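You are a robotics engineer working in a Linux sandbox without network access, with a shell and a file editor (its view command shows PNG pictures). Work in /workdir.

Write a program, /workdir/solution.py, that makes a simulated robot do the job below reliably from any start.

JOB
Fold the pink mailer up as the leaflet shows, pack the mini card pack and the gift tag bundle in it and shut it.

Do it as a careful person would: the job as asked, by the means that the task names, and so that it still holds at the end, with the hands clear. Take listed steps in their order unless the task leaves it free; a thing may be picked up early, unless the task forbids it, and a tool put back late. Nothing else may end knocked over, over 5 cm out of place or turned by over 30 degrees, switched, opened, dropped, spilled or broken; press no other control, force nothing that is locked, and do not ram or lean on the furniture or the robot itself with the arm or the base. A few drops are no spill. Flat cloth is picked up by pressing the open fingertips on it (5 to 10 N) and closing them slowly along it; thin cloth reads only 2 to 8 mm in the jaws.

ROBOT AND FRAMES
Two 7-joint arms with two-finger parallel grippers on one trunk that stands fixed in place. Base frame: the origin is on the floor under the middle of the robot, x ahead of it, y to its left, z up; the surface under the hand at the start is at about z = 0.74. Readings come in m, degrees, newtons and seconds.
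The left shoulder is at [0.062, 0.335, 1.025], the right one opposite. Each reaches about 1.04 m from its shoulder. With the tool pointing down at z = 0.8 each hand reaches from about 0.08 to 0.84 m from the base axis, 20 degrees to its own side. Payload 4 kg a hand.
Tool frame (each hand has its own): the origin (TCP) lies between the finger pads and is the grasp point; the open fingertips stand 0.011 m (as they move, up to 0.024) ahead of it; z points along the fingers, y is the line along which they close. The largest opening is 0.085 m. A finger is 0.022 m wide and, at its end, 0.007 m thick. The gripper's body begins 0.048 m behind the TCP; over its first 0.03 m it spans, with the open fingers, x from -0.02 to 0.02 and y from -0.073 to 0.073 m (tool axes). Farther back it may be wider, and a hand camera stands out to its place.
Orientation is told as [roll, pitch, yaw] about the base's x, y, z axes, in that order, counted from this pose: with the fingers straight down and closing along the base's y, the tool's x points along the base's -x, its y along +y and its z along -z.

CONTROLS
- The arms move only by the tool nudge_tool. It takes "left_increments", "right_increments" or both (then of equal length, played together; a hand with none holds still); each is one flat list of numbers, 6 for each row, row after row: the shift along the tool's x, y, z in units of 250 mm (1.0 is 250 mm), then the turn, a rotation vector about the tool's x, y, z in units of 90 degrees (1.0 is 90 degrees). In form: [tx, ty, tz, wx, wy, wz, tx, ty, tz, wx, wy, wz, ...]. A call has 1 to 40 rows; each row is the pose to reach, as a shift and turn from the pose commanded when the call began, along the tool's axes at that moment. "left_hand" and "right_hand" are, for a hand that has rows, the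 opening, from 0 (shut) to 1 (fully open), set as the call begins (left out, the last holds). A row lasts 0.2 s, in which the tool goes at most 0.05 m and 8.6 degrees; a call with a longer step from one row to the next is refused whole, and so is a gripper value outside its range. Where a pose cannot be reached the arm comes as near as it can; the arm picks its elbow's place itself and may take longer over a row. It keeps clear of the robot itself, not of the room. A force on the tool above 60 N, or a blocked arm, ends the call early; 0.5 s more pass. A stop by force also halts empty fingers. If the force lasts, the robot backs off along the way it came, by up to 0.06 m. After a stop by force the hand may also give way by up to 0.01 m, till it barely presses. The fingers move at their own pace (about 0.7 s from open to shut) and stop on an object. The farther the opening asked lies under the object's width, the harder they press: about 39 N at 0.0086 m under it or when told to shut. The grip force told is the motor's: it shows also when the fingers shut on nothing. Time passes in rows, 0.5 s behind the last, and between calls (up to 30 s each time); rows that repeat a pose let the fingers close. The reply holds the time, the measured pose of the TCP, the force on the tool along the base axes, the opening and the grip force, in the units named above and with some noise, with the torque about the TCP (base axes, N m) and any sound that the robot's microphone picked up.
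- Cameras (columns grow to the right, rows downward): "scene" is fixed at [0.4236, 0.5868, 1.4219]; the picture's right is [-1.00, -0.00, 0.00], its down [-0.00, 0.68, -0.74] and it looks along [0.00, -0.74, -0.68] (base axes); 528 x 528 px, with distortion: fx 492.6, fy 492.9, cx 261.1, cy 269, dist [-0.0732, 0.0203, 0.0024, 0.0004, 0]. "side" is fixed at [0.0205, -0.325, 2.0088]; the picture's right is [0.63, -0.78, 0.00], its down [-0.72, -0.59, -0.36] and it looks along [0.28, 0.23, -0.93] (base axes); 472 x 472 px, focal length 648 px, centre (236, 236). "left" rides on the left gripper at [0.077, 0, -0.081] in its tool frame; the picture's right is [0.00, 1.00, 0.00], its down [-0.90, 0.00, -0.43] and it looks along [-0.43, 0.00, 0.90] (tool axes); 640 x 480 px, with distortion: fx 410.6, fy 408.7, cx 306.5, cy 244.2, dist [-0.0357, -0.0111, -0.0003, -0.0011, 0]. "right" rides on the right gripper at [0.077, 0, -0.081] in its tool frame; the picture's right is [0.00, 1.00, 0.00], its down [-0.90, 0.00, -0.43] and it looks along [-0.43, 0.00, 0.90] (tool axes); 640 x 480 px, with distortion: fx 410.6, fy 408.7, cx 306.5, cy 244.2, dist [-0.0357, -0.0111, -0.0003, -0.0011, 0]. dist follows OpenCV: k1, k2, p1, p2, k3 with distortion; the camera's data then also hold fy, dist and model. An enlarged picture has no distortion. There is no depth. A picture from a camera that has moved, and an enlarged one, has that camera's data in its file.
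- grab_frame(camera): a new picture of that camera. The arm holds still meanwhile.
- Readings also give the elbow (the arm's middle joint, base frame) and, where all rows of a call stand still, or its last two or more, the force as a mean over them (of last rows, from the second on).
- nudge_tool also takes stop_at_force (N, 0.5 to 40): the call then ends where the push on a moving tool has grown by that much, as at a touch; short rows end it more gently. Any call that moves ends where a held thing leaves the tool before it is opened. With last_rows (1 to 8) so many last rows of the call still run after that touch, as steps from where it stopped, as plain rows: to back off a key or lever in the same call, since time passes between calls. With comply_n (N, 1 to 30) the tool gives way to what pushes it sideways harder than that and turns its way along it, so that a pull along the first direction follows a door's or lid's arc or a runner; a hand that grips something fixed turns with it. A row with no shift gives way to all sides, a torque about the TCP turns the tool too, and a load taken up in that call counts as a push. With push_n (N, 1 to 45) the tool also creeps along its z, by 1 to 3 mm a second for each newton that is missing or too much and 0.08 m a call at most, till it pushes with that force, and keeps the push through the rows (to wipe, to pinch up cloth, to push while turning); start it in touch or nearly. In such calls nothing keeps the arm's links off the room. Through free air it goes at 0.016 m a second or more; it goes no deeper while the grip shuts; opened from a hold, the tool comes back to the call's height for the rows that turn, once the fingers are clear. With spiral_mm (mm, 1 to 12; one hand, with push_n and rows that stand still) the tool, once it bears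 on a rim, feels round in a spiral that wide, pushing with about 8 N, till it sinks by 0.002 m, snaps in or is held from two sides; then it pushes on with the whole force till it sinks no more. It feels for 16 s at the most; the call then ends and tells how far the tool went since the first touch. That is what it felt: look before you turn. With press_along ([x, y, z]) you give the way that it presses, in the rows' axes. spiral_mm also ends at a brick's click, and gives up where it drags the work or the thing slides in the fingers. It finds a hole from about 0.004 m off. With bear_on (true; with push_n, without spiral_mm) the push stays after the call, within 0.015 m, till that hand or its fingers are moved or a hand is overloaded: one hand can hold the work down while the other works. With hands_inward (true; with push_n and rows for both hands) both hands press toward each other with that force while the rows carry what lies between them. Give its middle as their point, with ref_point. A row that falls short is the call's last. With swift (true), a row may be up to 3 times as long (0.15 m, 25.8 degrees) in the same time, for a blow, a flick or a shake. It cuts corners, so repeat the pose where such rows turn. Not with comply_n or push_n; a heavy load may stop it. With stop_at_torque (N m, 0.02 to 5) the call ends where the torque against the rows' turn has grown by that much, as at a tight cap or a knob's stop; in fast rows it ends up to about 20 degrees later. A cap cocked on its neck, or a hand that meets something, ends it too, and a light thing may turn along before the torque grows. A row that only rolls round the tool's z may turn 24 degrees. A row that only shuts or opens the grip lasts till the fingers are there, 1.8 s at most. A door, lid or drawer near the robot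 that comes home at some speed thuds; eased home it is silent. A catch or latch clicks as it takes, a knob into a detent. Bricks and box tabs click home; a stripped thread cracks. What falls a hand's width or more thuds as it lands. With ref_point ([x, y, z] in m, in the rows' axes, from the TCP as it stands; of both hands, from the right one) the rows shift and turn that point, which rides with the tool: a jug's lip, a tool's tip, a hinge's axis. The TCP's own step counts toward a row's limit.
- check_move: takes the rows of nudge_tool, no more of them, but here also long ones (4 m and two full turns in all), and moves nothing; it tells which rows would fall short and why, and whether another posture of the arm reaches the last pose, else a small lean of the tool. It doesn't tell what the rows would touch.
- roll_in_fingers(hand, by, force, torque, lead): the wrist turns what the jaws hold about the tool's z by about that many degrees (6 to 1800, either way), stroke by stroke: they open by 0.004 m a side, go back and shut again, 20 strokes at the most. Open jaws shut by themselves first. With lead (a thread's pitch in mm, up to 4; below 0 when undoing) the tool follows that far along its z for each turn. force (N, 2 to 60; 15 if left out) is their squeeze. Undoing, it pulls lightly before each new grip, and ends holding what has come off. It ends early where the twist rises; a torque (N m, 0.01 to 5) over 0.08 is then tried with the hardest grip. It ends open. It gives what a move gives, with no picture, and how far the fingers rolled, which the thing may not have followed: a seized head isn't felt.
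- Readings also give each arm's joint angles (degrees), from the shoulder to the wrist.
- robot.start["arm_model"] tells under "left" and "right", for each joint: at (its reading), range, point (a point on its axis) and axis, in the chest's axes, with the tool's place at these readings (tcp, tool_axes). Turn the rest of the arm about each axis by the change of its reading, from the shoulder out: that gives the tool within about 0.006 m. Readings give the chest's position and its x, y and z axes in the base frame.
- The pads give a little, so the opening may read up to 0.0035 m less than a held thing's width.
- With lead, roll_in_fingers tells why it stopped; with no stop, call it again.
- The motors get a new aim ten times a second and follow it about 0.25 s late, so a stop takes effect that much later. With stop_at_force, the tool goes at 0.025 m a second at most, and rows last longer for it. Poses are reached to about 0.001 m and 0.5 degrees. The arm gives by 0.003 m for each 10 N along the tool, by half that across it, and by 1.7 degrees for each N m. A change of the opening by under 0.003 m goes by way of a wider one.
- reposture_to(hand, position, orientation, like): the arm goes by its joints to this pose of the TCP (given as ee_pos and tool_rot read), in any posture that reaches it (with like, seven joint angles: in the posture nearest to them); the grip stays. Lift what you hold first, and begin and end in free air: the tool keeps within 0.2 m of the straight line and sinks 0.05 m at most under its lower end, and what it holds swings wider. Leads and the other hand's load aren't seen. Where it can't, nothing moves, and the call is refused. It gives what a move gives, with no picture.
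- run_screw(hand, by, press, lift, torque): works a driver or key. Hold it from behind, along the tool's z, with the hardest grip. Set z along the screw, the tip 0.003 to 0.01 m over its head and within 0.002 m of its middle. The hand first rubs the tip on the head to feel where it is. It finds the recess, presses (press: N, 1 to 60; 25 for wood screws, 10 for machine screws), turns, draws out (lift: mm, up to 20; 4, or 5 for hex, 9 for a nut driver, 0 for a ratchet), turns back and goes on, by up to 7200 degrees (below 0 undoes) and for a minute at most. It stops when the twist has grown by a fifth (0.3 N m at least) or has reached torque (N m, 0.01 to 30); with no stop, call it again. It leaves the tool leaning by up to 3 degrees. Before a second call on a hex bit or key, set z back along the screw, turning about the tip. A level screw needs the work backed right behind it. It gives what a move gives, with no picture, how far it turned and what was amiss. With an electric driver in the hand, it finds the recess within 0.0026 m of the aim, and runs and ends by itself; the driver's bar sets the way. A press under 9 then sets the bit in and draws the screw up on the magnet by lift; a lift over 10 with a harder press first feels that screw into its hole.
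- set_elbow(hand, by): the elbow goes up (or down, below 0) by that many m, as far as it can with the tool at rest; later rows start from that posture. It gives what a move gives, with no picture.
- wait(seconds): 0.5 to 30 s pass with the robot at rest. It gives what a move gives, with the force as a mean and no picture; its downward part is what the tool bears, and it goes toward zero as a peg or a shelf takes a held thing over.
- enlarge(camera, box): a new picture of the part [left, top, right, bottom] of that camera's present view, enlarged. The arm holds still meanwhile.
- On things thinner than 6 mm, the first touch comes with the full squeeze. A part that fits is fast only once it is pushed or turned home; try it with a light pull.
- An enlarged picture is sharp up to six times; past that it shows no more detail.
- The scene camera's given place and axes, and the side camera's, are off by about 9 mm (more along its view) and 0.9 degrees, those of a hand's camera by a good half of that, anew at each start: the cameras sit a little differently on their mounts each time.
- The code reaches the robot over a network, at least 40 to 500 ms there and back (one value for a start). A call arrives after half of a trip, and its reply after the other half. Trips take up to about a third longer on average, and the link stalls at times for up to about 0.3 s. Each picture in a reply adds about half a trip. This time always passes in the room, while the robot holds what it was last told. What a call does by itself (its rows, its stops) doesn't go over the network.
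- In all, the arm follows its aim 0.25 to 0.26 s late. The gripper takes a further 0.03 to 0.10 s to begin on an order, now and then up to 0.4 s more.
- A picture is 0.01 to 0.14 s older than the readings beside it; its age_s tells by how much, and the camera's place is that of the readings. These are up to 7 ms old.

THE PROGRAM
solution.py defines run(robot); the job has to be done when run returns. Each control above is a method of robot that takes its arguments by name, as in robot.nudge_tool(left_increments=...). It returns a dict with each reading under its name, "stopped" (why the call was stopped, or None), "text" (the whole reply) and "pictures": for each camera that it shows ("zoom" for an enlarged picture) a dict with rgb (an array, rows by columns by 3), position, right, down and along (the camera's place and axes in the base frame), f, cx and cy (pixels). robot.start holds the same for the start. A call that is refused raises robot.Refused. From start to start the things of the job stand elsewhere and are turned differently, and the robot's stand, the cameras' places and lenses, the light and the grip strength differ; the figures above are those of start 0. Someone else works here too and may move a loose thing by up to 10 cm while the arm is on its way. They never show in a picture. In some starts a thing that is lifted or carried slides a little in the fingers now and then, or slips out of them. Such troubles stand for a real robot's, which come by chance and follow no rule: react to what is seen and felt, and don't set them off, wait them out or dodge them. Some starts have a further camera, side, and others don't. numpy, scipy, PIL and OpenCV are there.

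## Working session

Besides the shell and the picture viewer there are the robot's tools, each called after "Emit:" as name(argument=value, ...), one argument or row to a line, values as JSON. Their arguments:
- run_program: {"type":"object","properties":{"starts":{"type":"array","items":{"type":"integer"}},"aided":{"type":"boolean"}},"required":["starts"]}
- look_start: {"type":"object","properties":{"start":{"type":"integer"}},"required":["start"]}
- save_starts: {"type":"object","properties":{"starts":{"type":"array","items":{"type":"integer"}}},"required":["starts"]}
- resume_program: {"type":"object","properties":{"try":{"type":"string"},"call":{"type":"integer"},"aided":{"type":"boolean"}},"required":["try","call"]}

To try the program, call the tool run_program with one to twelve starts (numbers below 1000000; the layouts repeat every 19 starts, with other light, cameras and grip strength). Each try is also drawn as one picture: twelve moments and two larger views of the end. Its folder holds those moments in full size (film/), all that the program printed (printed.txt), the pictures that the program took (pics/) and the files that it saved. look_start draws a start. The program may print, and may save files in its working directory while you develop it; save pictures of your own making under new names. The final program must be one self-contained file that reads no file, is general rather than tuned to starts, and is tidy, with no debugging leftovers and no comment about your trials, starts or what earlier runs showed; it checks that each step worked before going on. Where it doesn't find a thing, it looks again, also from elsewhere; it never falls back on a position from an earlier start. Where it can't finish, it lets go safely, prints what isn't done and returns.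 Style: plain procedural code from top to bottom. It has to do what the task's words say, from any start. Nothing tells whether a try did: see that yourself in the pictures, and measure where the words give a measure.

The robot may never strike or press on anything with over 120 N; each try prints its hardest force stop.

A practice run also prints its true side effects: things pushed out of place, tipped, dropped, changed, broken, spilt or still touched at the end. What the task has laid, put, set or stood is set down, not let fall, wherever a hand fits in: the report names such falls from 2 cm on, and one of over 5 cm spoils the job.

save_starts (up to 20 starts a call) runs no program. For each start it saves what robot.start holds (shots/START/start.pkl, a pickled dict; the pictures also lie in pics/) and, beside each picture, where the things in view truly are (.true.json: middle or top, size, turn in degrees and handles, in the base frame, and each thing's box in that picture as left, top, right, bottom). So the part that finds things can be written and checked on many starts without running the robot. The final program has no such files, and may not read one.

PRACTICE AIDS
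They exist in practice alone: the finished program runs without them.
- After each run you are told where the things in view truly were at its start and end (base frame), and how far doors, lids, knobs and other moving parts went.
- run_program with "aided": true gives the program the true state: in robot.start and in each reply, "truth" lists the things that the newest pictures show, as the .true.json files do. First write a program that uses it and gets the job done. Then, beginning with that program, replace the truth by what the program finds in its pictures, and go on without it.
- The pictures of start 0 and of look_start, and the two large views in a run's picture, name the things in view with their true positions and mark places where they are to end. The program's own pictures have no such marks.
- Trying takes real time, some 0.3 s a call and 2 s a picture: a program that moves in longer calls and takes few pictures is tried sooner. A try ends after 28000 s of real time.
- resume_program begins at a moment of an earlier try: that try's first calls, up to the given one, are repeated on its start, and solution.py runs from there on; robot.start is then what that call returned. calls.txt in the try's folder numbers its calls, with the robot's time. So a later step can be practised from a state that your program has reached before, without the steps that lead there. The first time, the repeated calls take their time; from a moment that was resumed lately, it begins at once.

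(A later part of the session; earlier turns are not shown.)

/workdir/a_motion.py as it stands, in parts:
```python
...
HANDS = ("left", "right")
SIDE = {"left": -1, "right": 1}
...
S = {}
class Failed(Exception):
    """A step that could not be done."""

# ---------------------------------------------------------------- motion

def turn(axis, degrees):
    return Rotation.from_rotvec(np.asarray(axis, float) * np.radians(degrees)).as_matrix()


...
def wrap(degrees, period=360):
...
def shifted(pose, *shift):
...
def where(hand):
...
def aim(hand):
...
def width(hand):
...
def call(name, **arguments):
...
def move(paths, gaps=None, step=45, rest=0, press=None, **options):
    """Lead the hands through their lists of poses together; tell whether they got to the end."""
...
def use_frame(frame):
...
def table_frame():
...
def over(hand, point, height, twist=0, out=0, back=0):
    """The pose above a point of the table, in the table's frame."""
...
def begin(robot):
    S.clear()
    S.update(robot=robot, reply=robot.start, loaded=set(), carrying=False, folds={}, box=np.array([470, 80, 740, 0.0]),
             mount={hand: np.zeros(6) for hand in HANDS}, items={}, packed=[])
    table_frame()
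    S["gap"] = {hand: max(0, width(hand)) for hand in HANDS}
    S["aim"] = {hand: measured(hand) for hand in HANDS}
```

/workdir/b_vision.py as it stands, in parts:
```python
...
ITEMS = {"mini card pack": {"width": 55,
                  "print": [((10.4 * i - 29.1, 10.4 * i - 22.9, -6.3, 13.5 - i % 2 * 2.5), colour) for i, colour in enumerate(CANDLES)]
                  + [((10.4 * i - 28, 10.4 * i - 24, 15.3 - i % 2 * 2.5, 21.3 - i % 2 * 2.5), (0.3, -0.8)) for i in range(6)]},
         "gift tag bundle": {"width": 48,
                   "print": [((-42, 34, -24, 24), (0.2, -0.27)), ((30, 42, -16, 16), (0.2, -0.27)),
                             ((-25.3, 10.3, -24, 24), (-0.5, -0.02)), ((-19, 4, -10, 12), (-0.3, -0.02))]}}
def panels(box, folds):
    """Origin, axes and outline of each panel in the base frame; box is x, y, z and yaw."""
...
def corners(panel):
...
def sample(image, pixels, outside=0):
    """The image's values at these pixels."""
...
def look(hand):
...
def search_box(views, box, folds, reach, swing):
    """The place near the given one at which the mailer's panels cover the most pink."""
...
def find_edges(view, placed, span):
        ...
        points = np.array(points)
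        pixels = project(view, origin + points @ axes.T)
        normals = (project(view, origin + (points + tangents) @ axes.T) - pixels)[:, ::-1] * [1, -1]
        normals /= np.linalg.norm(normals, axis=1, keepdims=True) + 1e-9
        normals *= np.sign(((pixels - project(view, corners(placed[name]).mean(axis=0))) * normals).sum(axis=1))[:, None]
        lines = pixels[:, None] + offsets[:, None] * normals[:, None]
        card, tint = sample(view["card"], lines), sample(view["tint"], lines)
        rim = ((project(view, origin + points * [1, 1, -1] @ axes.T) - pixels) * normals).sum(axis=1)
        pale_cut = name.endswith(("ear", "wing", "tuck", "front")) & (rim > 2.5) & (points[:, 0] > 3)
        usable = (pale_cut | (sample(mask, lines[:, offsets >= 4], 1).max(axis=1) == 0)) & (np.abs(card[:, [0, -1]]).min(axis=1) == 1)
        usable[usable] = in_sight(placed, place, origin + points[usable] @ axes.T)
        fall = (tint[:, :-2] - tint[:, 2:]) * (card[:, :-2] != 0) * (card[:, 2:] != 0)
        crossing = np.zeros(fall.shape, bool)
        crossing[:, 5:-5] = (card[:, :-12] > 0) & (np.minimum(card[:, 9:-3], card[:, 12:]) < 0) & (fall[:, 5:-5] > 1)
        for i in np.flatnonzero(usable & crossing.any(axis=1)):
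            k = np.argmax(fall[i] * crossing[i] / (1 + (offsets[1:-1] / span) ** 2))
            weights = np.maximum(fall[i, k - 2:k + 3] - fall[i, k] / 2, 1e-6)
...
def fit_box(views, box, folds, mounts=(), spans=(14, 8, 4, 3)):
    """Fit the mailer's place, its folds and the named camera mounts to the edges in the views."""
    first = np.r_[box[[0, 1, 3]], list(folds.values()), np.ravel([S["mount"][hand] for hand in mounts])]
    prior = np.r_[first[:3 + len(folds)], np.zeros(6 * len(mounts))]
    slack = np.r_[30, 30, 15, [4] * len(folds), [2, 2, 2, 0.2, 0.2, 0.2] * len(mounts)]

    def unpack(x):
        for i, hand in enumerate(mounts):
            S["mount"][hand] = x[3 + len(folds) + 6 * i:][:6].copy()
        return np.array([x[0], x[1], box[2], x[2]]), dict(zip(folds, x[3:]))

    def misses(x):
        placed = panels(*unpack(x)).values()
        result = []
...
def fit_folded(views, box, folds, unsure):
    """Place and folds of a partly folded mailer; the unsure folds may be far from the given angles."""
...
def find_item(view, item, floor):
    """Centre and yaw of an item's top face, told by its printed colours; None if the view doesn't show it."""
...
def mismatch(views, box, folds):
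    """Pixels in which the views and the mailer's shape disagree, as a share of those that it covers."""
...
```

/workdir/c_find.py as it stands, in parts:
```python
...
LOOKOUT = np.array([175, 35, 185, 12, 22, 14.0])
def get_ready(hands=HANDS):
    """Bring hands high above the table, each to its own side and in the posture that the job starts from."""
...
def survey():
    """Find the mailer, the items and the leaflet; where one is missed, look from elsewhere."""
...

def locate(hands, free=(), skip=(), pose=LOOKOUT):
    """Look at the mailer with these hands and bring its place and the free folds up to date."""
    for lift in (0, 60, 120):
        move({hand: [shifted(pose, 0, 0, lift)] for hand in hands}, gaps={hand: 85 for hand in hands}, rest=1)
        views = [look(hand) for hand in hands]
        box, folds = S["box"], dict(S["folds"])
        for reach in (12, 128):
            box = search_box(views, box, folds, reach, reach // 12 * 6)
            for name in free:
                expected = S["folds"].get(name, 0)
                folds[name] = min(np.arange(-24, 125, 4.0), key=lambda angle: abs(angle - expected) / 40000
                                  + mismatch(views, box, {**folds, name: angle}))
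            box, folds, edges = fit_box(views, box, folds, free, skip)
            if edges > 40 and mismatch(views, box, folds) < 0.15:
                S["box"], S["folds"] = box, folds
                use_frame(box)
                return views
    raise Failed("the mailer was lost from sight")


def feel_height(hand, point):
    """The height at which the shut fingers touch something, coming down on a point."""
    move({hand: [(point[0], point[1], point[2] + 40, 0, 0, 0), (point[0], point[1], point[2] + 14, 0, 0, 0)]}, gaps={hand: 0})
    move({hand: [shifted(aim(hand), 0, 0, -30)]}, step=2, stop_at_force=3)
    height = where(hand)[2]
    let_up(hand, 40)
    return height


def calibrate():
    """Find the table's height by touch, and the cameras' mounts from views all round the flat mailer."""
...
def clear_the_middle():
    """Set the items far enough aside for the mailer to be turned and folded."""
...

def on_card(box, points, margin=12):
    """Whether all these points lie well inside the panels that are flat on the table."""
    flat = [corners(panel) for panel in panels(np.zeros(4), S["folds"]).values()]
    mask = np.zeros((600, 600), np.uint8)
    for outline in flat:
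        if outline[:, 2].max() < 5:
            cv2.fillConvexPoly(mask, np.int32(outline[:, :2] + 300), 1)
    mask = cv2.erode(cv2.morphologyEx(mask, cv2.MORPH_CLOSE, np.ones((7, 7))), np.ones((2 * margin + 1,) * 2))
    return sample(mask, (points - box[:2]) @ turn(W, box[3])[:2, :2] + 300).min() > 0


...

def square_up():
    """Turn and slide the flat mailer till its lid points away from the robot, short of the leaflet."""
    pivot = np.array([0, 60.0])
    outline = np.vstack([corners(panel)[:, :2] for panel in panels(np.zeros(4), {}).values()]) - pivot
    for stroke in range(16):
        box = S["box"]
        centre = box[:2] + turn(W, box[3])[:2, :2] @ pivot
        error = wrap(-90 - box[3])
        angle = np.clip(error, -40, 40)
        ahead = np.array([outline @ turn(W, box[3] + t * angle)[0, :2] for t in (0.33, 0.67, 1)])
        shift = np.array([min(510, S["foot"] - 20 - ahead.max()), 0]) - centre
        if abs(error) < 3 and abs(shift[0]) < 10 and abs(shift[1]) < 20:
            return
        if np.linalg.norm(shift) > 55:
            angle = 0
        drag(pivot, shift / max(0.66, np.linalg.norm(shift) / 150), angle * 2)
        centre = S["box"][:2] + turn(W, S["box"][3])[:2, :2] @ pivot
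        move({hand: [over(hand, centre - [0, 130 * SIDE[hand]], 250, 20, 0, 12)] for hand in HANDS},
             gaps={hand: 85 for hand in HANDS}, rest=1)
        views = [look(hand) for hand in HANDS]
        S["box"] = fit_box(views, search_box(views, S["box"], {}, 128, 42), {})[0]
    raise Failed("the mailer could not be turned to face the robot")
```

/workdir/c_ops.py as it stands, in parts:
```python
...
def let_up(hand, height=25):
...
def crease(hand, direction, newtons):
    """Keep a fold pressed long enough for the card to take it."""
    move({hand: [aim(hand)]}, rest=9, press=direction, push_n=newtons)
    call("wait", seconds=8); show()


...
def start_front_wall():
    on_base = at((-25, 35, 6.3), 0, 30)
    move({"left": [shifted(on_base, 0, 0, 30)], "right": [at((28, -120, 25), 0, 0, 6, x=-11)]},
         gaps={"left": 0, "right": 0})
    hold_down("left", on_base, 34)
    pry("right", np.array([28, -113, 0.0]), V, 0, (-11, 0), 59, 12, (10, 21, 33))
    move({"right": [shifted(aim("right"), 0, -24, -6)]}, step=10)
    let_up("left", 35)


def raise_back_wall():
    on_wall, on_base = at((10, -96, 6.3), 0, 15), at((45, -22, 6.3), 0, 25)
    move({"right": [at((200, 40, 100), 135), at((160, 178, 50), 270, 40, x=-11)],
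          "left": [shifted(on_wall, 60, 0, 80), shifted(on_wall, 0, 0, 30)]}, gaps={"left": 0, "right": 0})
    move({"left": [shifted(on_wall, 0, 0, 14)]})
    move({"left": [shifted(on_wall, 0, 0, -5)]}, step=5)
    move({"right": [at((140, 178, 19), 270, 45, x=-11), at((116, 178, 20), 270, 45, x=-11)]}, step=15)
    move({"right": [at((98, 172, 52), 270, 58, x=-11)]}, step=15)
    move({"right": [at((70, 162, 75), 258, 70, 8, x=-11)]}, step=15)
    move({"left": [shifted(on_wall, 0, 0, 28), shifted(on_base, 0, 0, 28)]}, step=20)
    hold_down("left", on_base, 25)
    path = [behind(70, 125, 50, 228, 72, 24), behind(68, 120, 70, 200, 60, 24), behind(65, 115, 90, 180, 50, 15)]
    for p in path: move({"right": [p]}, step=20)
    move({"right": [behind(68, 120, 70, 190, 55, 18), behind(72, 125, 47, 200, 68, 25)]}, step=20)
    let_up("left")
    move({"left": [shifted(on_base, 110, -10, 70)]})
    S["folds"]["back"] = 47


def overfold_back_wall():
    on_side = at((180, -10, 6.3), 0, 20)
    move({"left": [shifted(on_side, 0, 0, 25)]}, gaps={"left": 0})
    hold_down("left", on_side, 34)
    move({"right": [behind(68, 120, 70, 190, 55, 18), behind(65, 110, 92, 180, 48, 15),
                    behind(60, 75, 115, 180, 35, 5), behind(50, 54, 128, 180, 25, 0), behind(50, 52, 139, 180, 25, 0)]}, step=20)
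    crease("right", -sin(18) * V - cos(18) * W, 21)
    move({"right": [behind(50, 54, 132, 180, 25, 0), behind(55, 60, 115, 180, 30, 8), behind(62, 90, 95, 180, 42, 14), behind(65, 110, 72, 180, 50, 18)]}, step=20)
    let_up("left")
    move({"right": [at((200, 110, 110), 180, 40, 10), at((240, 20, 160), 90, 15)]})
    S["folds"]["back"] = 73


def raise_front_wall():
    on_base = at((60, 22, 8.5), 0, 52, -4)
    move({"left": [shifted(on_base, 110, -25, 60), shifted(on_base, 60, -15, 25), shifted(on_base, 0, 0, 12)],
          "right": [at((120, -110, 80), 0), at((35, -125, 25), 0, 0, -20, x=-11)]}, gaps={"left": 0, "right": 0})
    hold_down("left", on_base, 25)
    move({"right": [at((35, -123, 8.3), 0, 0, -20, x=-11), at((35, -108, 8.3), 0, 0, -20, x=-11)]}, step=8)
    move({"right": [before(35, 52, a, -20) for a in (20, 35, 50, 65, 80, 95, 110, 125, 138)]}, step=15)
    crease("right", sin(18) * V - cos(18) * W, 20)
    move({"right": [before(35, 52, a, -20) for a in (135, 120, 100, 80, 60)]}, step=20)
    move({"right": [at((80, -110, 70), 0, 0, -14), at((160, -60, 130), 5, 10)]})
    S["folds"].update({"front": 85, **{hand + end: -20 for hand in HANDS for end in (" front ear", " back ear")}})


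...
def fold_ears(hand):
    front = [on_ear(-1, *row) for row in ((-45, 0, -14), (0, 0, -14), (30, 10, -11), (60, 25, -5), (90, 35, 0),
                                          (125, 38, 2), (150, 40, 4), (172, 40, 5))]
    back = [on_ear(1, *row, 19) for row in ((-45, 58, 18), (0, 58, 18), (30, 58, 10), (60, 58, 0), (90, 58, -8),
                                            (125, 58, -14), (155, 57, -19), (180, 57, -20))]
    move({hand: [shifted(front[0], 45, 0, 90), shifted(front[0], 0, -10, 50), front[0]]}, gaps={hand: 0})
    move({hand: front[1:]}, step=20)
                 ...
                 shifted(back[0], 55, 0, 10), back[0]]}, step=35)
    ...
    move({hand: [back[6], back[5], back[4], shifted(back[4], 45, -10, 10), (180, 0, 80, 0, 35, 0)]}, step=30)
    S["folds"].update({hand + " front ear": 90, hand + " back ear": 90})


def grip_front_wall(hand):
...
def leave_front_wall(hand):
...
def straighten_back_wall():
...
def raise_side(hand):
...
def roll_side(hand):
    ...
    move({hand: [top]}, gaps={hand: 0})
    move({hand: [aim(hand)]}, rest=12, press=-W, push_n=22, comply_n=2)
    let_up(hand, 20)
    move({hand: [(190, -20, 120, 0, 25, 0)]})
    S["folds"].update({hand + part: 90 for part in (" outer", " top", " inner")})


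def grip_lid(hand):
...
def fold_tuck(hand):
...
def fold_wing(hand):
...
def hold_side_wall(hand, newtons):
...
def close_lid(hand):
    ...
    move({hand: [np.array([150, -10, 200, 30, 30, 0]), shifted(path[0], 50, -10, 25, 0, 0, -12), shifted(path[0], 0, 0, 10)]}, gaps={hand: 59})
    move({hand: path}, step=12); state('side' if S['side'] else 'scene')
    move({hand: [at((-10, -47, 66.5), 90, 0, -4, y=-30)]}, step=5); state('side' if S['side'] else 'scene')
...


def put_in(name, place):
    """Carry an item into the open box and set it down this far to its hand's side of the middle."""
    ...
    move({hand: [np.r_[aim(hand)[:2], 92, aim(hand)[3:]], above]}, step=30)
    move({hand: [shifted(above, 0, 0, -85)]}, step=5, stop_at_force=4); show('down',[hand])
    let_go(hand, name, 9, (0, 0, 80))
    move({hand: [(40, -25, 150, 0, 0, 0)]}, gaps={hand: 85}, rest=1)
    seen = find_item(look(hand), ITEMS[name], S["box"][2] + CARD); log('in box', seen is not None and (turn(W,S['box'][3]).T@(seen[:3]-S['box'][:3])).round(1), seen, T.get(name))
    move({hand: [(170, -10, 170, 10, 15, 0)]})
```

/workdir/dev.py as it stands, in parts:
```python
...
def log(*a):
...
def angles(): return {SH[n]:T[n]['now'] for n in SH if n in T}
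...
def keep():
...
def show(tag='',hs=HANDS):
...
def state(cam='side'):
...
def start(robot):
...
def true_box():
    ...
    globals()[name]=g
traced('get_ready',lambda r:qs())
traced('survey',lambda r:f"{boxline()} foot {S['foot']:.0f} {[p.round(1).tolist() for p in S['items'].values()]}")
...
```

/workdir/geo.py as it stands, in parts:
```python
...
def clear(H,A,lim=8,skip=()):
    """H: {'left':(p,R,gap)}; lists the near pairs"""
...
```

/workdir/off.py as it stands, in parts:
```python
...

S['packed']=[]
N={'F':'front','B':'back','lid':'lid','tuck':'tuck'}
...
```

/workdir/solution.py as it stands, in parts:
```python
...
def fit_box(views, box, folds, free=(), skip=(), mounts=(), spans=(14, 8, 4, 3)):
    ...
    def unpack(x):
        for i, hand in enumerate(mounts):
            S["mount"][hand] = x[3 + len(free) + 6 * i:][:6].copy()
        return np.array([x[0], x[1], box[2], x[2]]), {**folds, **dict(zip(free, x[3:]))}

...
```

```bash
cd /workdir && python3 - <<'EOF'
s=open('b_vision.py').read()
s=s.replace('''pale_cut = name.endswith(("ear", "wing", "tuck", "front")) & (rim > 2.5) & (points[:, 0] > 3)''','''pale_cut = (name.endswith(("ear", "wing", "tuck", "front")) and name not in S["locked"]) & (rim > 2.5) & (points[:, 0] > 3)''')
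s=s.replace('''    first = np.r_[box[[0, 1, 3]], list(folds.values()), np.ravel([S["mount"][hand] for hand in mounts])]
    prior = np.r_[first[:3 + len(folds)], np.zeros(6 * len(mounts))]
    slack = np.r_[30, 30, 15, [4] * len(folds), [2, 2, 2, 0.2, 0.2, 0.2] * len(mounts)]
''','''    free = [name for name in folds if name not in S["locked"]]
    first = np.r_[box[[0, 1, 3]], [folds[name] for name in free], np.ravel([S["mount"][hand] for hand in mounts])]
    prior = np.r_[first[:3 + len(free)], np.zeros(6 * len(mounts))]
    slack = np.r_[30, 30, 15, [4] * len(free), [2, 2, 2, 0.2, 0.2, 0.2] * len(mounts)]
''')
s=s.replace('x[3 + len(folds) + 6 * i:]','x[3 + len(free) + 6 * i:]').replace('dict(zip(folds, x[3:]))','{**folds, **dict(zip(free, x[3:]))}')
open('b_vision.py','w').write(s)
s=open('a_motion.py').read().replace('packed=[])','packed=[], locked=[])')
s=s.replace('''

# ---------------------------------------------------------------- motion
''','''

def attempts(trouble, count=3):
    """Counts the tries at a step and gives up after the last."""
    yield from range(count)
    raise Failed(trouble)


# ---------------------------------------------------------------- motion
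''')
open('a_motion.py','w').write(s)
s=open('off.py').read().replace("S['packed']=[]","S['packed']=[]; S['locked']=[]"); open('off.py','w').write(s)
s=open('c_find.py').read()
a=s.index('def locate'); b=s.index('def feel_height')
s=s[:a]+'''def locate(hands, *unsure):
    """Look at the mailer with these hands and bring its place and its folds up to date."""
    use_frame(S["box"])
    for lift in (0, 60, 120):
        move({hand: [shifted(LOOKOUT, 0, 0, lift)] for hand in hands}, gaps={hand: 85 for hand in hands}, rest=1)
        views = [look(hand) for hand in hands]
        box, folds = S["box"], S["folds"]
        for reach in (12, 12, 128, 12):
            box, folds, edges = fit_folded(views, search_box(views, box, folds, reach, reach // 12 * 6), folds, unsure)
            if edges > 60 and mismatch(views, box, folds) < 0.1:
                S["box"], S["folds"] = box, folds
                use_frame(box)
                return views
    raise Failed("the mailer was lost from sight")


'''+s[b:]
a=s.index('def on_card'); b=s.index('def square_up')
s=s[:a]+'''def on_card(points):
    """Whether all these points of the table lie well inside the flat mailer."""
    mask = np.zeros((600, 600), np.uint8)
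    for panel in panels(np.zeros(4), {}).values():
        cv2.fillConvexPoly(mask, np.int32(corners(panel)[:, :2] + 300), 1)
    mask = cv2.erode(cv2.morphologyEx(mask, cv2.MORPH_CLOSE, np.ones((7, 7))), np.ones((25, 25)))
    return sample(mask, (points - S["box"][:2]) @ turn(W, S["box"][3])[:2, :2] + 300).min() > 0


def drag(pivot, shift, angle, radii):
    """Press both hands on the mailer and draw it along; it follows them only in part."""
    box = S["box"]
    centre = box[:2] + turn(W, box[3])[:2, :2] @ pivot
    times = np.linspace(0, 1, 9)

    def spots(radius, phase, lead, share):
        return np.array([[centre + (t * share - lead) * shift
                          + turn(W, phase + angle * (t * share - 0.5))[:2, :2] @ [0, -SIDE[hand] * radius]
                          for t in times] for hand in HANDS])

    plans = [(radius, phase, lead) for radius in radii for phase in (0, 10, -10, 20, -20) for lead in (0.25, 0)]
    plan = next((plan for plan in plans if on_card(spots(*plan, 0.5).reshape(-1, 2))), (radii[-1], 0, 0.25))
    paths = dict(zip(HANDS, spots(*plan, 1)))
    table_frame()
    move({hand: [over(hand, paths[hand][0], height, 20) for height in (max(60, aim(hand)[2] - 100), 9)] for hand in HANDS},
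         gaps={hand: 0 for hand in HANDS})
    move({hand: [aim(hand)] for hand in HANDS}, rest=6, push_n=10)
    move({hand: [over(hand, point, aim(hand)[2], 20) for point in paths[hand][1:]] for hand in HANDS}, step=12, push_n=10)
    move({hand: [shifted(where(hand), 0, 0, 40)] for hand in HANDS}, step=20)
    S["box"] = np.array([0, 0, box[2], box[3] + angle / 2])
    S["box"][:2] = centre + shift * 0.66 - turn(W, S["box"][3])[:2, :2] @ pivot


'''+s[b:]
s=s.replace("drag(pivot, shift / max(0.66, np.linalg.norm(shift) / 150), angle * 2)","drag(pivot, shift / max(0.66, np.linalg.norm(shift) / 150), angle * 2, range(170, 60, -10))")
s+='''

def bring_within_reach():
    """With the lid up, draw the mailer by its side panels to where the arms can work all round it."""
    for stroke in attempts("the mailer could not be drawn into place", 8):
        shift, error = [455, 0] - S["box"][:2], wrap(-90 - S["box"][3])
        if abs(shift[0]) < 30 and abs(shift[1]) < 35 and abs(error) < 6:
            return
        drag(np.zeros(2), shift / max(0.66, np.linalg.norm(shift) / 100, abs(shift[1]) / 50), np.clip(2 * error, -16, 16), [187])
        locate(HANDS, "back")
'''
open('c_find.py','w').write(s)
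s=open('c_ops.py').read()
s=s.replace('''    move({"left": [shifted(on_base, 110, -10, 70)]})
    S["folds"]["back"] = 47''','''    move({"left": [shifted(on_base, 110, -10, 70)]})
    S["folds"].update(back=47, lid=0)''')
s=s.replace('''    let_up("left", 35)
''','''    let_up("left", 35)
    S["folds"]["front"] = 14
''')
s=s.replace('''    S["folds"]["back"] = 73''','''    S["folds"].update({"back": 87, "left back ear": -16, "right back ear": -16})''')
s=s.replace('''S["folds"].update({"front": 85, **{hand + end: -20 for hand in HANDS for end in (" front ear", " back ear")}})''','''S["folds"].update({"front": 88, "left front ear": -25, "right front ear": -25})''')
s=s.replace('''{hand + " front ear": 90, hand + " back ear": 90}''','''{hand + " front ear": 88, hand + " back ear": 88}''')
s=s.replace('''    move({hand: [aim(hand)]}, rest=12, press=-W, push_n=22, comply_n=2)
    let_up(hand, 20)
    move({hand: [(190, -20, 120, 0, 25, 0)]})
    S["folds"].update({hand + part: 90 for part in (" outer", " top", " inner")})''','''    move({hand: [aim(hand)]}, rest=12, press=-W, push_n=22, comply_n=2)
    let_up(hand, 20)
    move({hand: [(190, -20, 120, 0, 25, 0)]})
    S["folds"].update({hand + part: 90 for part in (" outer", " top", " inner")})
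    S["locked"] += [hand + " front ear", hand + " back ear", hand + " top"]''')
s=s.replace("call(\"wait\", seconds=8); show()","call(\"wait\", seconds=8)")
s=s.replace('''    move({hand: [(170, -10, 170, 10, 15, 0)]})''','''    move({hand: [(170, -10, 170, 10, 15, 0)]})
    S["packed"].append(name)''')
s=s.replace('''    move({hand: [shifted(above, 0, 0, -85)]}, step=5''','''    seen = find_item(look(hand), ITEMS[name], S["box"][2] + 84); log('in hand', inbox(seen), tbox(name))
    move({hand: [shifted(above, 0, 0, -85)]}, step=5''')
s=s.replace('''log('in box', seen is not None and (turn(W,S['box'][3]).T@(seen[:3]-S['box'][:3])).round(1), seen, T.get(name))''','''log('in box', inbox(seen), tbox(name))''')
s=s.replace("state('side' if S['side'] else 'scene')","show('',[hand])")
open('c_ops.py','w').write(s)
s=open('dev.py').read()
a=s.index("traced('get_ready'")
s=s[:a]+'''def inbox(p): return None if p is None else np.r_[turn(W,S['box'][3]).T@(p[:3]-S['box'][:3]),wrap(p[3]-S['box'][3],180),p[4]*100].round().astype(int).tolist()
def tbox(n): return inbox(np.r_[np.array(T[n]['centre'])*1000+W*9,T[n]['yaw'],T[n]['tilt']/100]) if n in T else ''
FN={'front':'F','back':'B','lid':'lid','tuck':'tuck'}
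for _s in HANDS:
    for _a,_b in(('fe','front ear'),('be','back ear'),('o','outer'),('t','top'),('i','inner'),('w','wing')): FN[_s+' '+_b]=_s[0].upper()+_a
PREV={}
def foldline():
    A=angles(); o=[]
    for k,v in S['folds'].items():
        t=A.get(FN[k])
        if k not in S['locked'] and (abs(v-PREV.get(k,0))>1.9 or t is not None and abs(t-v)>2.5): PREV[k]=v; o.append(f"{FN[k]}={v:.0f}"+(f"/{t:.0f}" if t is not None and abs(t-v)>1.5 else ''))
    return ' '.join(o)
def boxline():
    e=S['box']-true_box(); e[3]=wrap(e[3]); return f"box{S['box'][[0,1,3]].round().astype(int).tolist()}"+(f" err{e[[0,1,3]].round(1).tolist()}" if T and np.abs(e[[0,1,3]]).max()>1 else '')
def traced(name,extra):
    f=globals()[name]
    def g(*a,**k):
        r=f(*a,**k); keep(); x=extra(r)
        if x is None: PEND.append(name+''.join(' '+y[0] for y in a[:1] if isinstance(y,str))+f"@{S['n']}")
        else: log(*PEND,f"{name if name!='locate' else '>'}@{S['n']}",x); PEND.clear()
        return r
    globals()[name]=g
PEND=[]
traced('survey',lambda r:f"{boxline()} foot {S['foot']:.0f} {[p[[0,1,3]].round().astype(int).tolist() for p in S['items'].values()]}")
traced('calibrate',lambda r:boxline())
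traced('square_up',lambda r:boxline())
traced('pick',lambda r:f"w{width(r):.1f} {where(r)[:4].round().astype(int).tolist()}")
traced('seek',lambda r:str([p[[0,1,3]].round().astype(int).tolist() for p in S['items'].values()]))
traced('locate',lambda r:f"{boxline()} m{mismatch(r,S['box'],S['folds'])*100:.0f} {foldline()}")
for _n in 'drag start_front_wall raise_back_wall overfold_back_wall raise_front_wall fold_ears grip_front_wall straighten_back_wall raise_side roll_side grip_lid fold_tuck fold_wing hold_side_wall close_lid put_in'.split(): traced(_n,lambda r:None)
'''
open('dev.py','w').write(s)
EOF
cat > e.py <<'EOF'
def run(robot):
    start(robot)
    get_ready(); survey(); clear_the_middle(); get_ready(); square_up(); get_ready(); calibrate(); locate(HANDS)
    start_front_wall(); locate(HANDS,"front")
    raise_back_wall(); locate(["left"],"back")
    overfold_back_wall(); get_ready(); locate(HANDS,"back")
    bring_within_reach()
    raise_front_wall(); locate(["right"],"front","back")
    fold_ears("right"); locate(["right"],"back","front","right front ear","right back ear")
    grip_front_wall("right"); let_up("left",10); move({"left":[(170,-10,70,0,30,0)]}); locate(["left"],"back")
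    fold_ears("left"); straighten_back_wall(); locate(["left"],"back","left front ear","left back ear")
    raise_side("left"); roll_side("left"); leave_front_wall("right"); locate(HANDS,"left outer","left inner")
    grip_front_wall("left"); locate(["right"],"back")
    raise_side("right"); roll_side("right"); leave_front_wall("left"); get_ready(); locate(HANDS,"right outer","right inner")
    move({"left":[(260,0,240,20,0,0)]})
    put_in("gift tag bundle",38); move({"right":[(260,0,240,20,0,0)]}); put_in("mini card pack",34)
    get_ready(); locate(HANDS,"back")
    grip_lid("left"); locate(["right"]); fold_tuck("right"); fold_wing("right"); locate(["right"],"tuck","right wing")
    hold_side_wall("right",30); move({},gaps={"left":40}); move({"left":[shifted(aim("left"),100,0,10)]})
    fold_wing("left"); locate(["left"],"lid","tuck","left wing")
    close_lid("left"); let_up("right",30); move({"left":[(170,0,170,20,20,0)],"right":[(170,0,130,0,45,0)]}); locate(HANDS,"lid")
EOF
./mk && grep -n "show\|log(" c_ops.py | head -20
```

```text
188:    move({hand: path}, step=15); show()
204:    call("wait", seconds=3); show()
226:    move({hand: path}, step=12); show('',[hand])
227:    move({hand: [at((-10, -47, 66.5), 90, 0, -4, y=-30)]}, step=5); show('',[hand])
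228:    move({hand: [at((-10, -10, 70.5), 90, 0, -4, y=33), at((-10, -30, 68), 90, 0, -4, y=33)]}, gaps={hand: 66}, step=10); show('',[hand])
230:    move({hand: [aim(hand)]}, rest=8, press=-W, push_n=10); show('',[hand])
243:    seen = find_item(look(hand), ITEMS[name], S["box"][2] + 84); log('in hand', inbox(seen), tbox(name))
244:    move({hand: [shifted(above, 0, 0, -85)]}, step=5, stop_at_force=4); show('down',[hand])
247:    seen = find_item(look(hand), ITEMS[name], S["box"][2] + CARD); log('in box', inbox(seen), tbox(name))
```

Emit:
run_program(
  starts=[5,16,10],
  aided=true,
)

```text
start 5: the program crashed; ended at 464 s after 239 calls; force stops 0; side effects: none; picture: runs/048_start5/film.png
truly, at the start (base frame, m): pink mailer middle [0.475, -0.041, 0.741], turned -86.0 degrees; mini card pack middle [0.557, 0.264, 0.749], turned -24.0 degrees; pink mailer inside top [0.479, -0.041, 0.743], turned -86.0 degrees; gift tag bundle middle [0.515, -0.371, 0.749], turned 172.0 degrees; pink mailer left inner wall middle [0.462, 0.141, 0.741], turned to 0.0 degrees (shut 90.0, open 0.0); pink mailer left wall top middle [0.464, 0.109, 0.741], turned to 0.0 degrees (shut 90.0, open 0.0); pink mailer right front ear middle [0.402, -0.156, 0.741], turned to -0.0 degrees (shut 90.0, open 0.0); pink mailer left outer wall middle [0.466, 0.076, 0.741], turned to -0.0 degrees (shut 90.0, open 0.0); pink mailer right wall top middle [0.487, -0.192, 0.741], turned to 0.0 degrees (shut 90.0, open 0.0); pink mailer right outer wall middle [0.484, -0.159, 0.741], turned to -0.0 degrees (shut 90.0, open 0.0); pink mailer right inner wall middle [0.489, -0.224, 0.741], turned to 0.0 degrees (shut 90.0, open 0.0); pink mailer left front ear middle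 [0.385, 0.061, 0.741], turned to -0.0 degrees (shut 90.0, open 0.0); pink mailer left back ear middle [0.549, 0.073, 0.741], turned to 0.0 degrees (shut 90.0, open 0.0); pink mailer front wall middle [0.392, -0.048, 0.741], turned to 0.0 degrees (shut 90.0, open 0.0); pink mailer right back ear middle [0.565, -0.144, 0.741], turned to 0.0 degrees (shut 90.0, open 0.0); pink mailer back wall middle [0.559, -0.035, 0.741], turned to -0.0 degrees (shut 90.0, open 0.0)
truly, at the end (base frame, m): pink mailer middle [0.446, 0.03, 0.741], turned -89.0 degrees; mini card pack middle [0.444, 0.064, 0.752], turned -179.0 degrees; pink mailer inside top [0.45, 0.03, 0.743], turned -89.0 degrees; gift tag bundle middle [0.454, -0.009, 0.752], turned 1.0 degrees; pink mailer right lid wing middle [0.51, -0.068, 0.853], turned to 1.2 degrees (shut 90.0, open 0.0); pink mailer tuck flap middle [0.516, 0.031, 0.93], turned to -0.0 degrees (shut 90.0, open 0.0); pink mailer left lid wing middle [0.508, 0.129, 0.853], turned to 1.2 degrees (shut 90.0, open 0.0); pink mailer left inner wall middle [0.445, 0.136, 0.8], turned to 63.5 degrees (shut 90.0, open 0.0); pink mailer lid middle [0.51, 0.031, 0.853], turned to 0.4 degrees (shut 90.0, open 0.0); pink mailer right wall top middle [0.447, -0.055, 0.801], turned to 87.7 degrees (shut 90.0, open 0.0); pink mailer left wall top middle [0.445, 0.162, 0.785], turned to 49.0 degrees (shut 90.0, open 0.0); pink mailer right back ear middle [0.48, -0.054, 0.772], turned to 89.4 degrees (shut 90.0, open 0.0); pink mailer left back ear middle [0.478, 0.117, 0.772], turned to 86.1 degrees (shut 90.0, open 0.0); pink mailer right outer wall middle [0.447, -0.058, 0.771], turned to 89.5 degrees (shut 90.0, open 0.0); pink mailer right inner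 wall middle [0.447, -0.051, 0.772], turned to 91.6 degrees (shut 90.0, open 0.0); pink mailer left outer wall middle [0.445, 0.141, 0.761], turned to 42.1 degrees (shut 90.0, open 0.0)
truly, parts that move: pink mailer left inner wall turns from 90 (shut) to 0 (open) degrees: 0 at the start, 0 to 110.4 on the way, 63.5 at the end; pink mailer left wall top turns from 90 (shut) to 0 (open) degrees: 0 at the start, -0.8 to 95.6 on the way, 49 at the end; pink mailer right front ear turns from 90 (shut) to 0 (open) degrees: -0 at the start, -54.5 to 169.3 on the way, 89.4 at the end; pink mailer left outer wall turns from 90 (shut) to 0 (open) degrees: -0 at the start, -0.1 to 90 on the way, 42.1 at the end; pink mailer right wall top turns from 90 (shut) to 0 (open) degrees: 0 at the start, 0 to 94.2 on the way, 87.7 at the end; pink mailer right outer wall turns from 90 (shut) to 0 (open) degrees: -0 at the start, -0 to 90.4 on the way, 89.5 at the end; pink mailer right inner wall turns from 90 (shut) to 0 (open) degrees: 0 at the start, 0 to 109.8 on the way, 91.6 at the end; pink mailer left front ear turns from 90 (shut) to 0 (open) degrees: -0 at the start, -54.5 to 172 on the way, 87.1 at the end
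Traceback (most recent call last):
  File "solution.py", line 1109, in run
    get_ready(); locate(HANDS,"back")
                 ~~~~~~^^^^^^^^^^^^^^
  File "solution.py", line 1080, in g
    r=f(*a,**k); keep(); x=extra(r)
  File "solution.py", line 549, in locate
    raise Failed("the mailer was lost from sight")
<run_path>.Failed: the mailer was lost from sight

start 16: the program ran to its end; ended at 552 s after 302 calls; force stops 1, the hardest at 60 N; side effects: none; picture: runs/048_start16/film.png
truly, at the start (base frame, m): pink mailer middle [0.369, 0.012, 0.741], turned -112.0 degrees; mini card pack middle [0.339, 0.274, 0.749], turned 179.0 degrees; pink mailer inside top [0.373, 0.01, 0.743], turned -112.0 degrees; gift tag bundle middle [0.44, -0.302, 0.749], turned 82.0 degrees; pink mailer left inner wall middle [0.439, 0.181, 0.741], turned to 0.0 degrees (shut 90.0, open 0.0); pink mailer right back ear middle [0.404, -0.12, 0.741], turned to 0.0 degrees (shut 90.0, open 0.0); pink mailer right lid wing middle [0.485, -0.143, 0.741], turned to 0.0 degrees (shut 90.0, open 0.0); pink mailer left wall top middle [0.427, 0.151, 0.741], turned to 0.0 degrees (shut 90.0, open 0.0); pink mailer left outer wall middle [0.414, 0.121, 0.741], turned to -0.0 degrees (shut 90.0, open 0.0); pink mailer left back ear middle [0.487, 0.081, 0.741], turned to 0.0 degrees (shut 90.0, open 0.0); pink mailer right wall top middle [0.312, -0.128, 0.741], turned to 0.0 degrees (shut 90.0, open 0.0); pink mailer right outer wall middle [0.324, -0.098, 0.741], turned to -0.0 degrees (shut 90.0, open 0.0); pink mailer right inner wall middle [0.299, -0.158, 0.741], turned to 0.0 degrees (shut 90.0, open 0.0); pink mailer back wall middle [0.447, -0.02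, 0.741], turned to -0.0 degrees (shut 90.0, open 0.0); pink mailer lid middle [0.522, -0.051, 0.741], turned to -0.0 degrees (shut 90.0, open 0.0); pink mailer left front ear middle [0.335, 0.143, 0.741], turned to -0.0 degrees (shut 90.0, open 0.0)
truly, at the end (base frame, m): pink mailer middle [0.433, 0.004, 0.741], turned -91.0 degrees; mini card pack middle [0.432, 0.04, 0.752], turned -1.0 degrees; pink mailer inside top [0.437, 0.004, 0.743], turned -91.0 degrees; gift tag bundle middle [0.437, -0.034, 0.752], turned 179.0 degrees; pink mailer right inner wall middle [0.429, -0.179, 0.742], turned to 0.2 degrees (shut 90.0, open 0.0); pink mailer left inner wall middle [0.436, 0.187, 0.742], turned to 0.1 degrees (shut 90.0, open 0.0); pink mailer right wall top middle [0.43, -0.147, 0.742], turned to -0.2 degrees (shut 90.0, open 0.0); pink mailer left wall top middle [0.436, 0.155, 0.742], turned to -0.1 degrees (shut 90.0, open 0.0); pink mailer right outer wall middle [0.43, -0.114, 0.742], turned to 0.0 degrees (shut 90.0, open 0.0); pink mailer left outer wall middle [0.435, 0.122, 0.742], turned to 0.0 degrees (shut 90.0, open 0.0); pink mailer right back ear middle [0.513, -0.106, 0.742], turned to 0.1 degrees (shut 90.0, open 0.0); pink mailer left back ear middle [0.517, 0.111, 0.742], turned to 0.2 degrees (shut 90.0, open 0.0); pink mailer left front ear middle [0.353, 0.114, 0.742], turned to 0.0 degrees (shut 90.0, open 0.0); pink mailer right front ear middle [0.348, -0.103, 0.742], turned to 0.1 degrees (shut 90.0, open 0.0); pink mailer right lid wing middle [0.597, -0.098, 0.742], turned to 0.0 degrees (shut 90.0, open 0.0); pink mailer left lid wing middle [0.601, 0.099, 0.742], turned to 0.1 degrees (shut 90.0, open 0.0)
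truly, parts that move: pink mailer left inner wall turns from 90 (shut) to 0 (open) degrees: 0 at the start, 0 to 0.7 on the way, 0.1 at the end; pink mailer right back ear turns from 90 (shut) to 0 (open) degrees: 0 at the start, -0.1 to 0.1 on the way, 0.1 at the end; pink mailer right lid wing turns from 90 (shut) to 0 (open) degrees: 0 at the start, 0 to 0 on the way, 0 at the end; pink mailer left wall top turns from 90 (shut) to 0 (open) degrees: 0 at the start, -0.6 to 0.3 on the way, -0.1 at the end; pink mailer left outer wall turns from 90 (shut) to 0 (open) degrees: -0 at the start, -0 to 0.1 on the way, 0 at the end; pink mailer left back ear turns from 90 (shut) to 0 (open) degrees: 0 at the start, -0.1 to 0.2 on the way, 0.2 at the end; pink mailer right wall top turns from 90 (shut) to 0 (open) degrees: 0 at the start, -0.2 to 0.4 on the way, -0.2 at the end; pink mailer right outer wall turns from 90 (shut) to 0 (open) degrees: -0 at the start, -0 to 0.1 on the way, 0 at the end

start 10: the program ran to its end; ended at 558 s after 292 calls; force stops 0; side effects: none; picture: runs/048_start10/film.png
truly, at the start (base frame, m): pink mailer middle [0.324, 0.105, 0.741], turned -96.0 degrees; mini card pack middle [0.433, 0.405, 0.749], turned -173.0 degrees; pink mailer inside top [0.328, 0.105, 0.743], turned -96.0 degrees; gift tag bundle middle [0.411, -0.187, 0.749], turned 10.0 degrees; pink mailer right lid wing middle [0.479, -0.01, 0.741], turned to 0.0 degrees (shut 90.0, open 0.0); pink mailer right back ear middle [0.394, -0.011, 0.741], turned to 0.0 degrees (shut 90.0, open 0.0); pink mailer right wall top middle [0.308, -0.045, 0.741], turned to 0.0 degrees (shut 90.0, open 0.0); pink mailer right inner wall middle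 [0.305, -0.077, 0.741], turned to 0.0 degrees (shut 90.0, open 0.0); pink mailer right outer wall middle [0.312, -0.012, 0.741], turned to -0.0 degrees (shut 90.0, open 0.0); pink mailer lid middle [0.488, 0.088, 0.741], turned to -0.0 degrees (shut 90.0, open 0.0); pink mailer back wall middle [0.407, 0.096, 0.741], turned to -0.0 degrees (shut 90.0, open 0.0); pink mailer tuck flap middle [0.566, 0.08, 0.741], turned to -0.0 degrees (shut 90.0, open 0.0); pink mailer left inner wall middle [0.342, 0.287, 0.741], turned to 0.0 degrees (shut 90.0, open 0.0); pink mailer left wall top middle [0.339, 0.255, 0.741], turned to 0.0 degrees (shut 90.0, open 0.0); pink mailer right front ear middle [0.231, 0.005, 0.741], turned to -0.0 degrees (shut 90.0, open 0.0); pink mailer left back ear middle [0.417, 0.205, 0.741], turned to 0.0 degrees (shut 90.0, open 0.0)
truly, at the end (base frame, m): pink mailer middle [0.451, 0.001, 0.741], turned -88.0 degrees; mini card pack middle [0.446, 0.036, 0.752], turned 3.0 degrees; pink mailer inside top [0.455, 0.001, 0.743], turned -88.0 degrees; gift tag bundle middle [0.453, -0.037, 0.752], turned -177.0 degrees; pink mailer right wall top middle [0.454, -0.084, 0.801], turned to 85.6 degrees (shut 90.0, open 0.0); pink mailer left wall top middle [0.448, 0.086, 0.8], turned to 90.6 degrees (shut 90.0, open 0.0); pink mailer right back ear middle [0.483, -0.083, 0.769], turned to 89.5 degrees (shut 90.0, open 0.0); pink mailer left back ear middle [0.477, 0.087, 0.769], turned to 89.5 degrees (shut 90.0, open 0.0); pink mailer right outer wall middle [0.454, -0.087, 0.771], turned to 89.6 degrees (shut 90.0, open 0.0); pink mailer left outer wall middle [0.448, 0.09, 0.771], turned to 89.5 degrees (shut 90.0, open 0.0); pink mailer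 right lid wing middle [0.454, -0.076, 0.777], turned to 89.0 degrees (shut 90.0, open 0.0); pink mailer left lid wing middle [0.449, 0.077, 0.777], turned to 92.5 degrees (shut 90.0, open 0.0); pink mailer right inner wall middle [0.454, -0.08, 0.772], turned to 93.7 degrees (shut 90.0, open 0.0); pink mailer left inner wall middle [0.448, 0.083, 0.771], turned to 88.7 degrees (shut 90.0, open 0.0); pink mailer left front ear middle [0.416, 0.085, 0.771], turned to 89.4 degrees (shut 90.0, open 0.0); pink mailer right front ear middle [0.422, -0.085, 0.771], turned to 89.5 degrees (shut 90.0, open 0.0)
truly, parts that move: pink mailer right lid wing turns from 90 (shut) to 0 (open) degrees: 0 at the start, 0 to 155.9 on the way, 89 at the end; pink mailer right back ear turns from 90 (shut) to 0 (open) degrees: 0 at the start, -36.1 to 172 on the way, 89.5 at the end; pink mailer right wall top turns from 90 (shut) to 0 (open) degrees: 0 at the start, -0.1 to 93.8 on the way, 85.6 at the end; pink mailer right inner wall turns from 90 (shut) to 0 (open) degrees: 0 at the start, 0 to 109.2 on the way, 93.7 at the end; pink mailer right outer wall turns from 90 (shut) to 0 (open) degrees: -0 at the start, -0 to 90.4 on the way, 89.6 at the end; pink mailer lid turns from 90 (shut) to 0 (open) degrees: -0 at the start, -5.3 to 91.2 on the way, 91.2 at the end; pink mailer back wall turns from 90 (shut) to 0 (open) degrees: -0 at the start, -0.1 to 150.4 on the way, 91.3 at the end; pink mailer tuck flap turns from 90 (shut) to 0 (open) degrees: -0 at the start, -0 to 114.4 on the way, 88.3 at the end
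```

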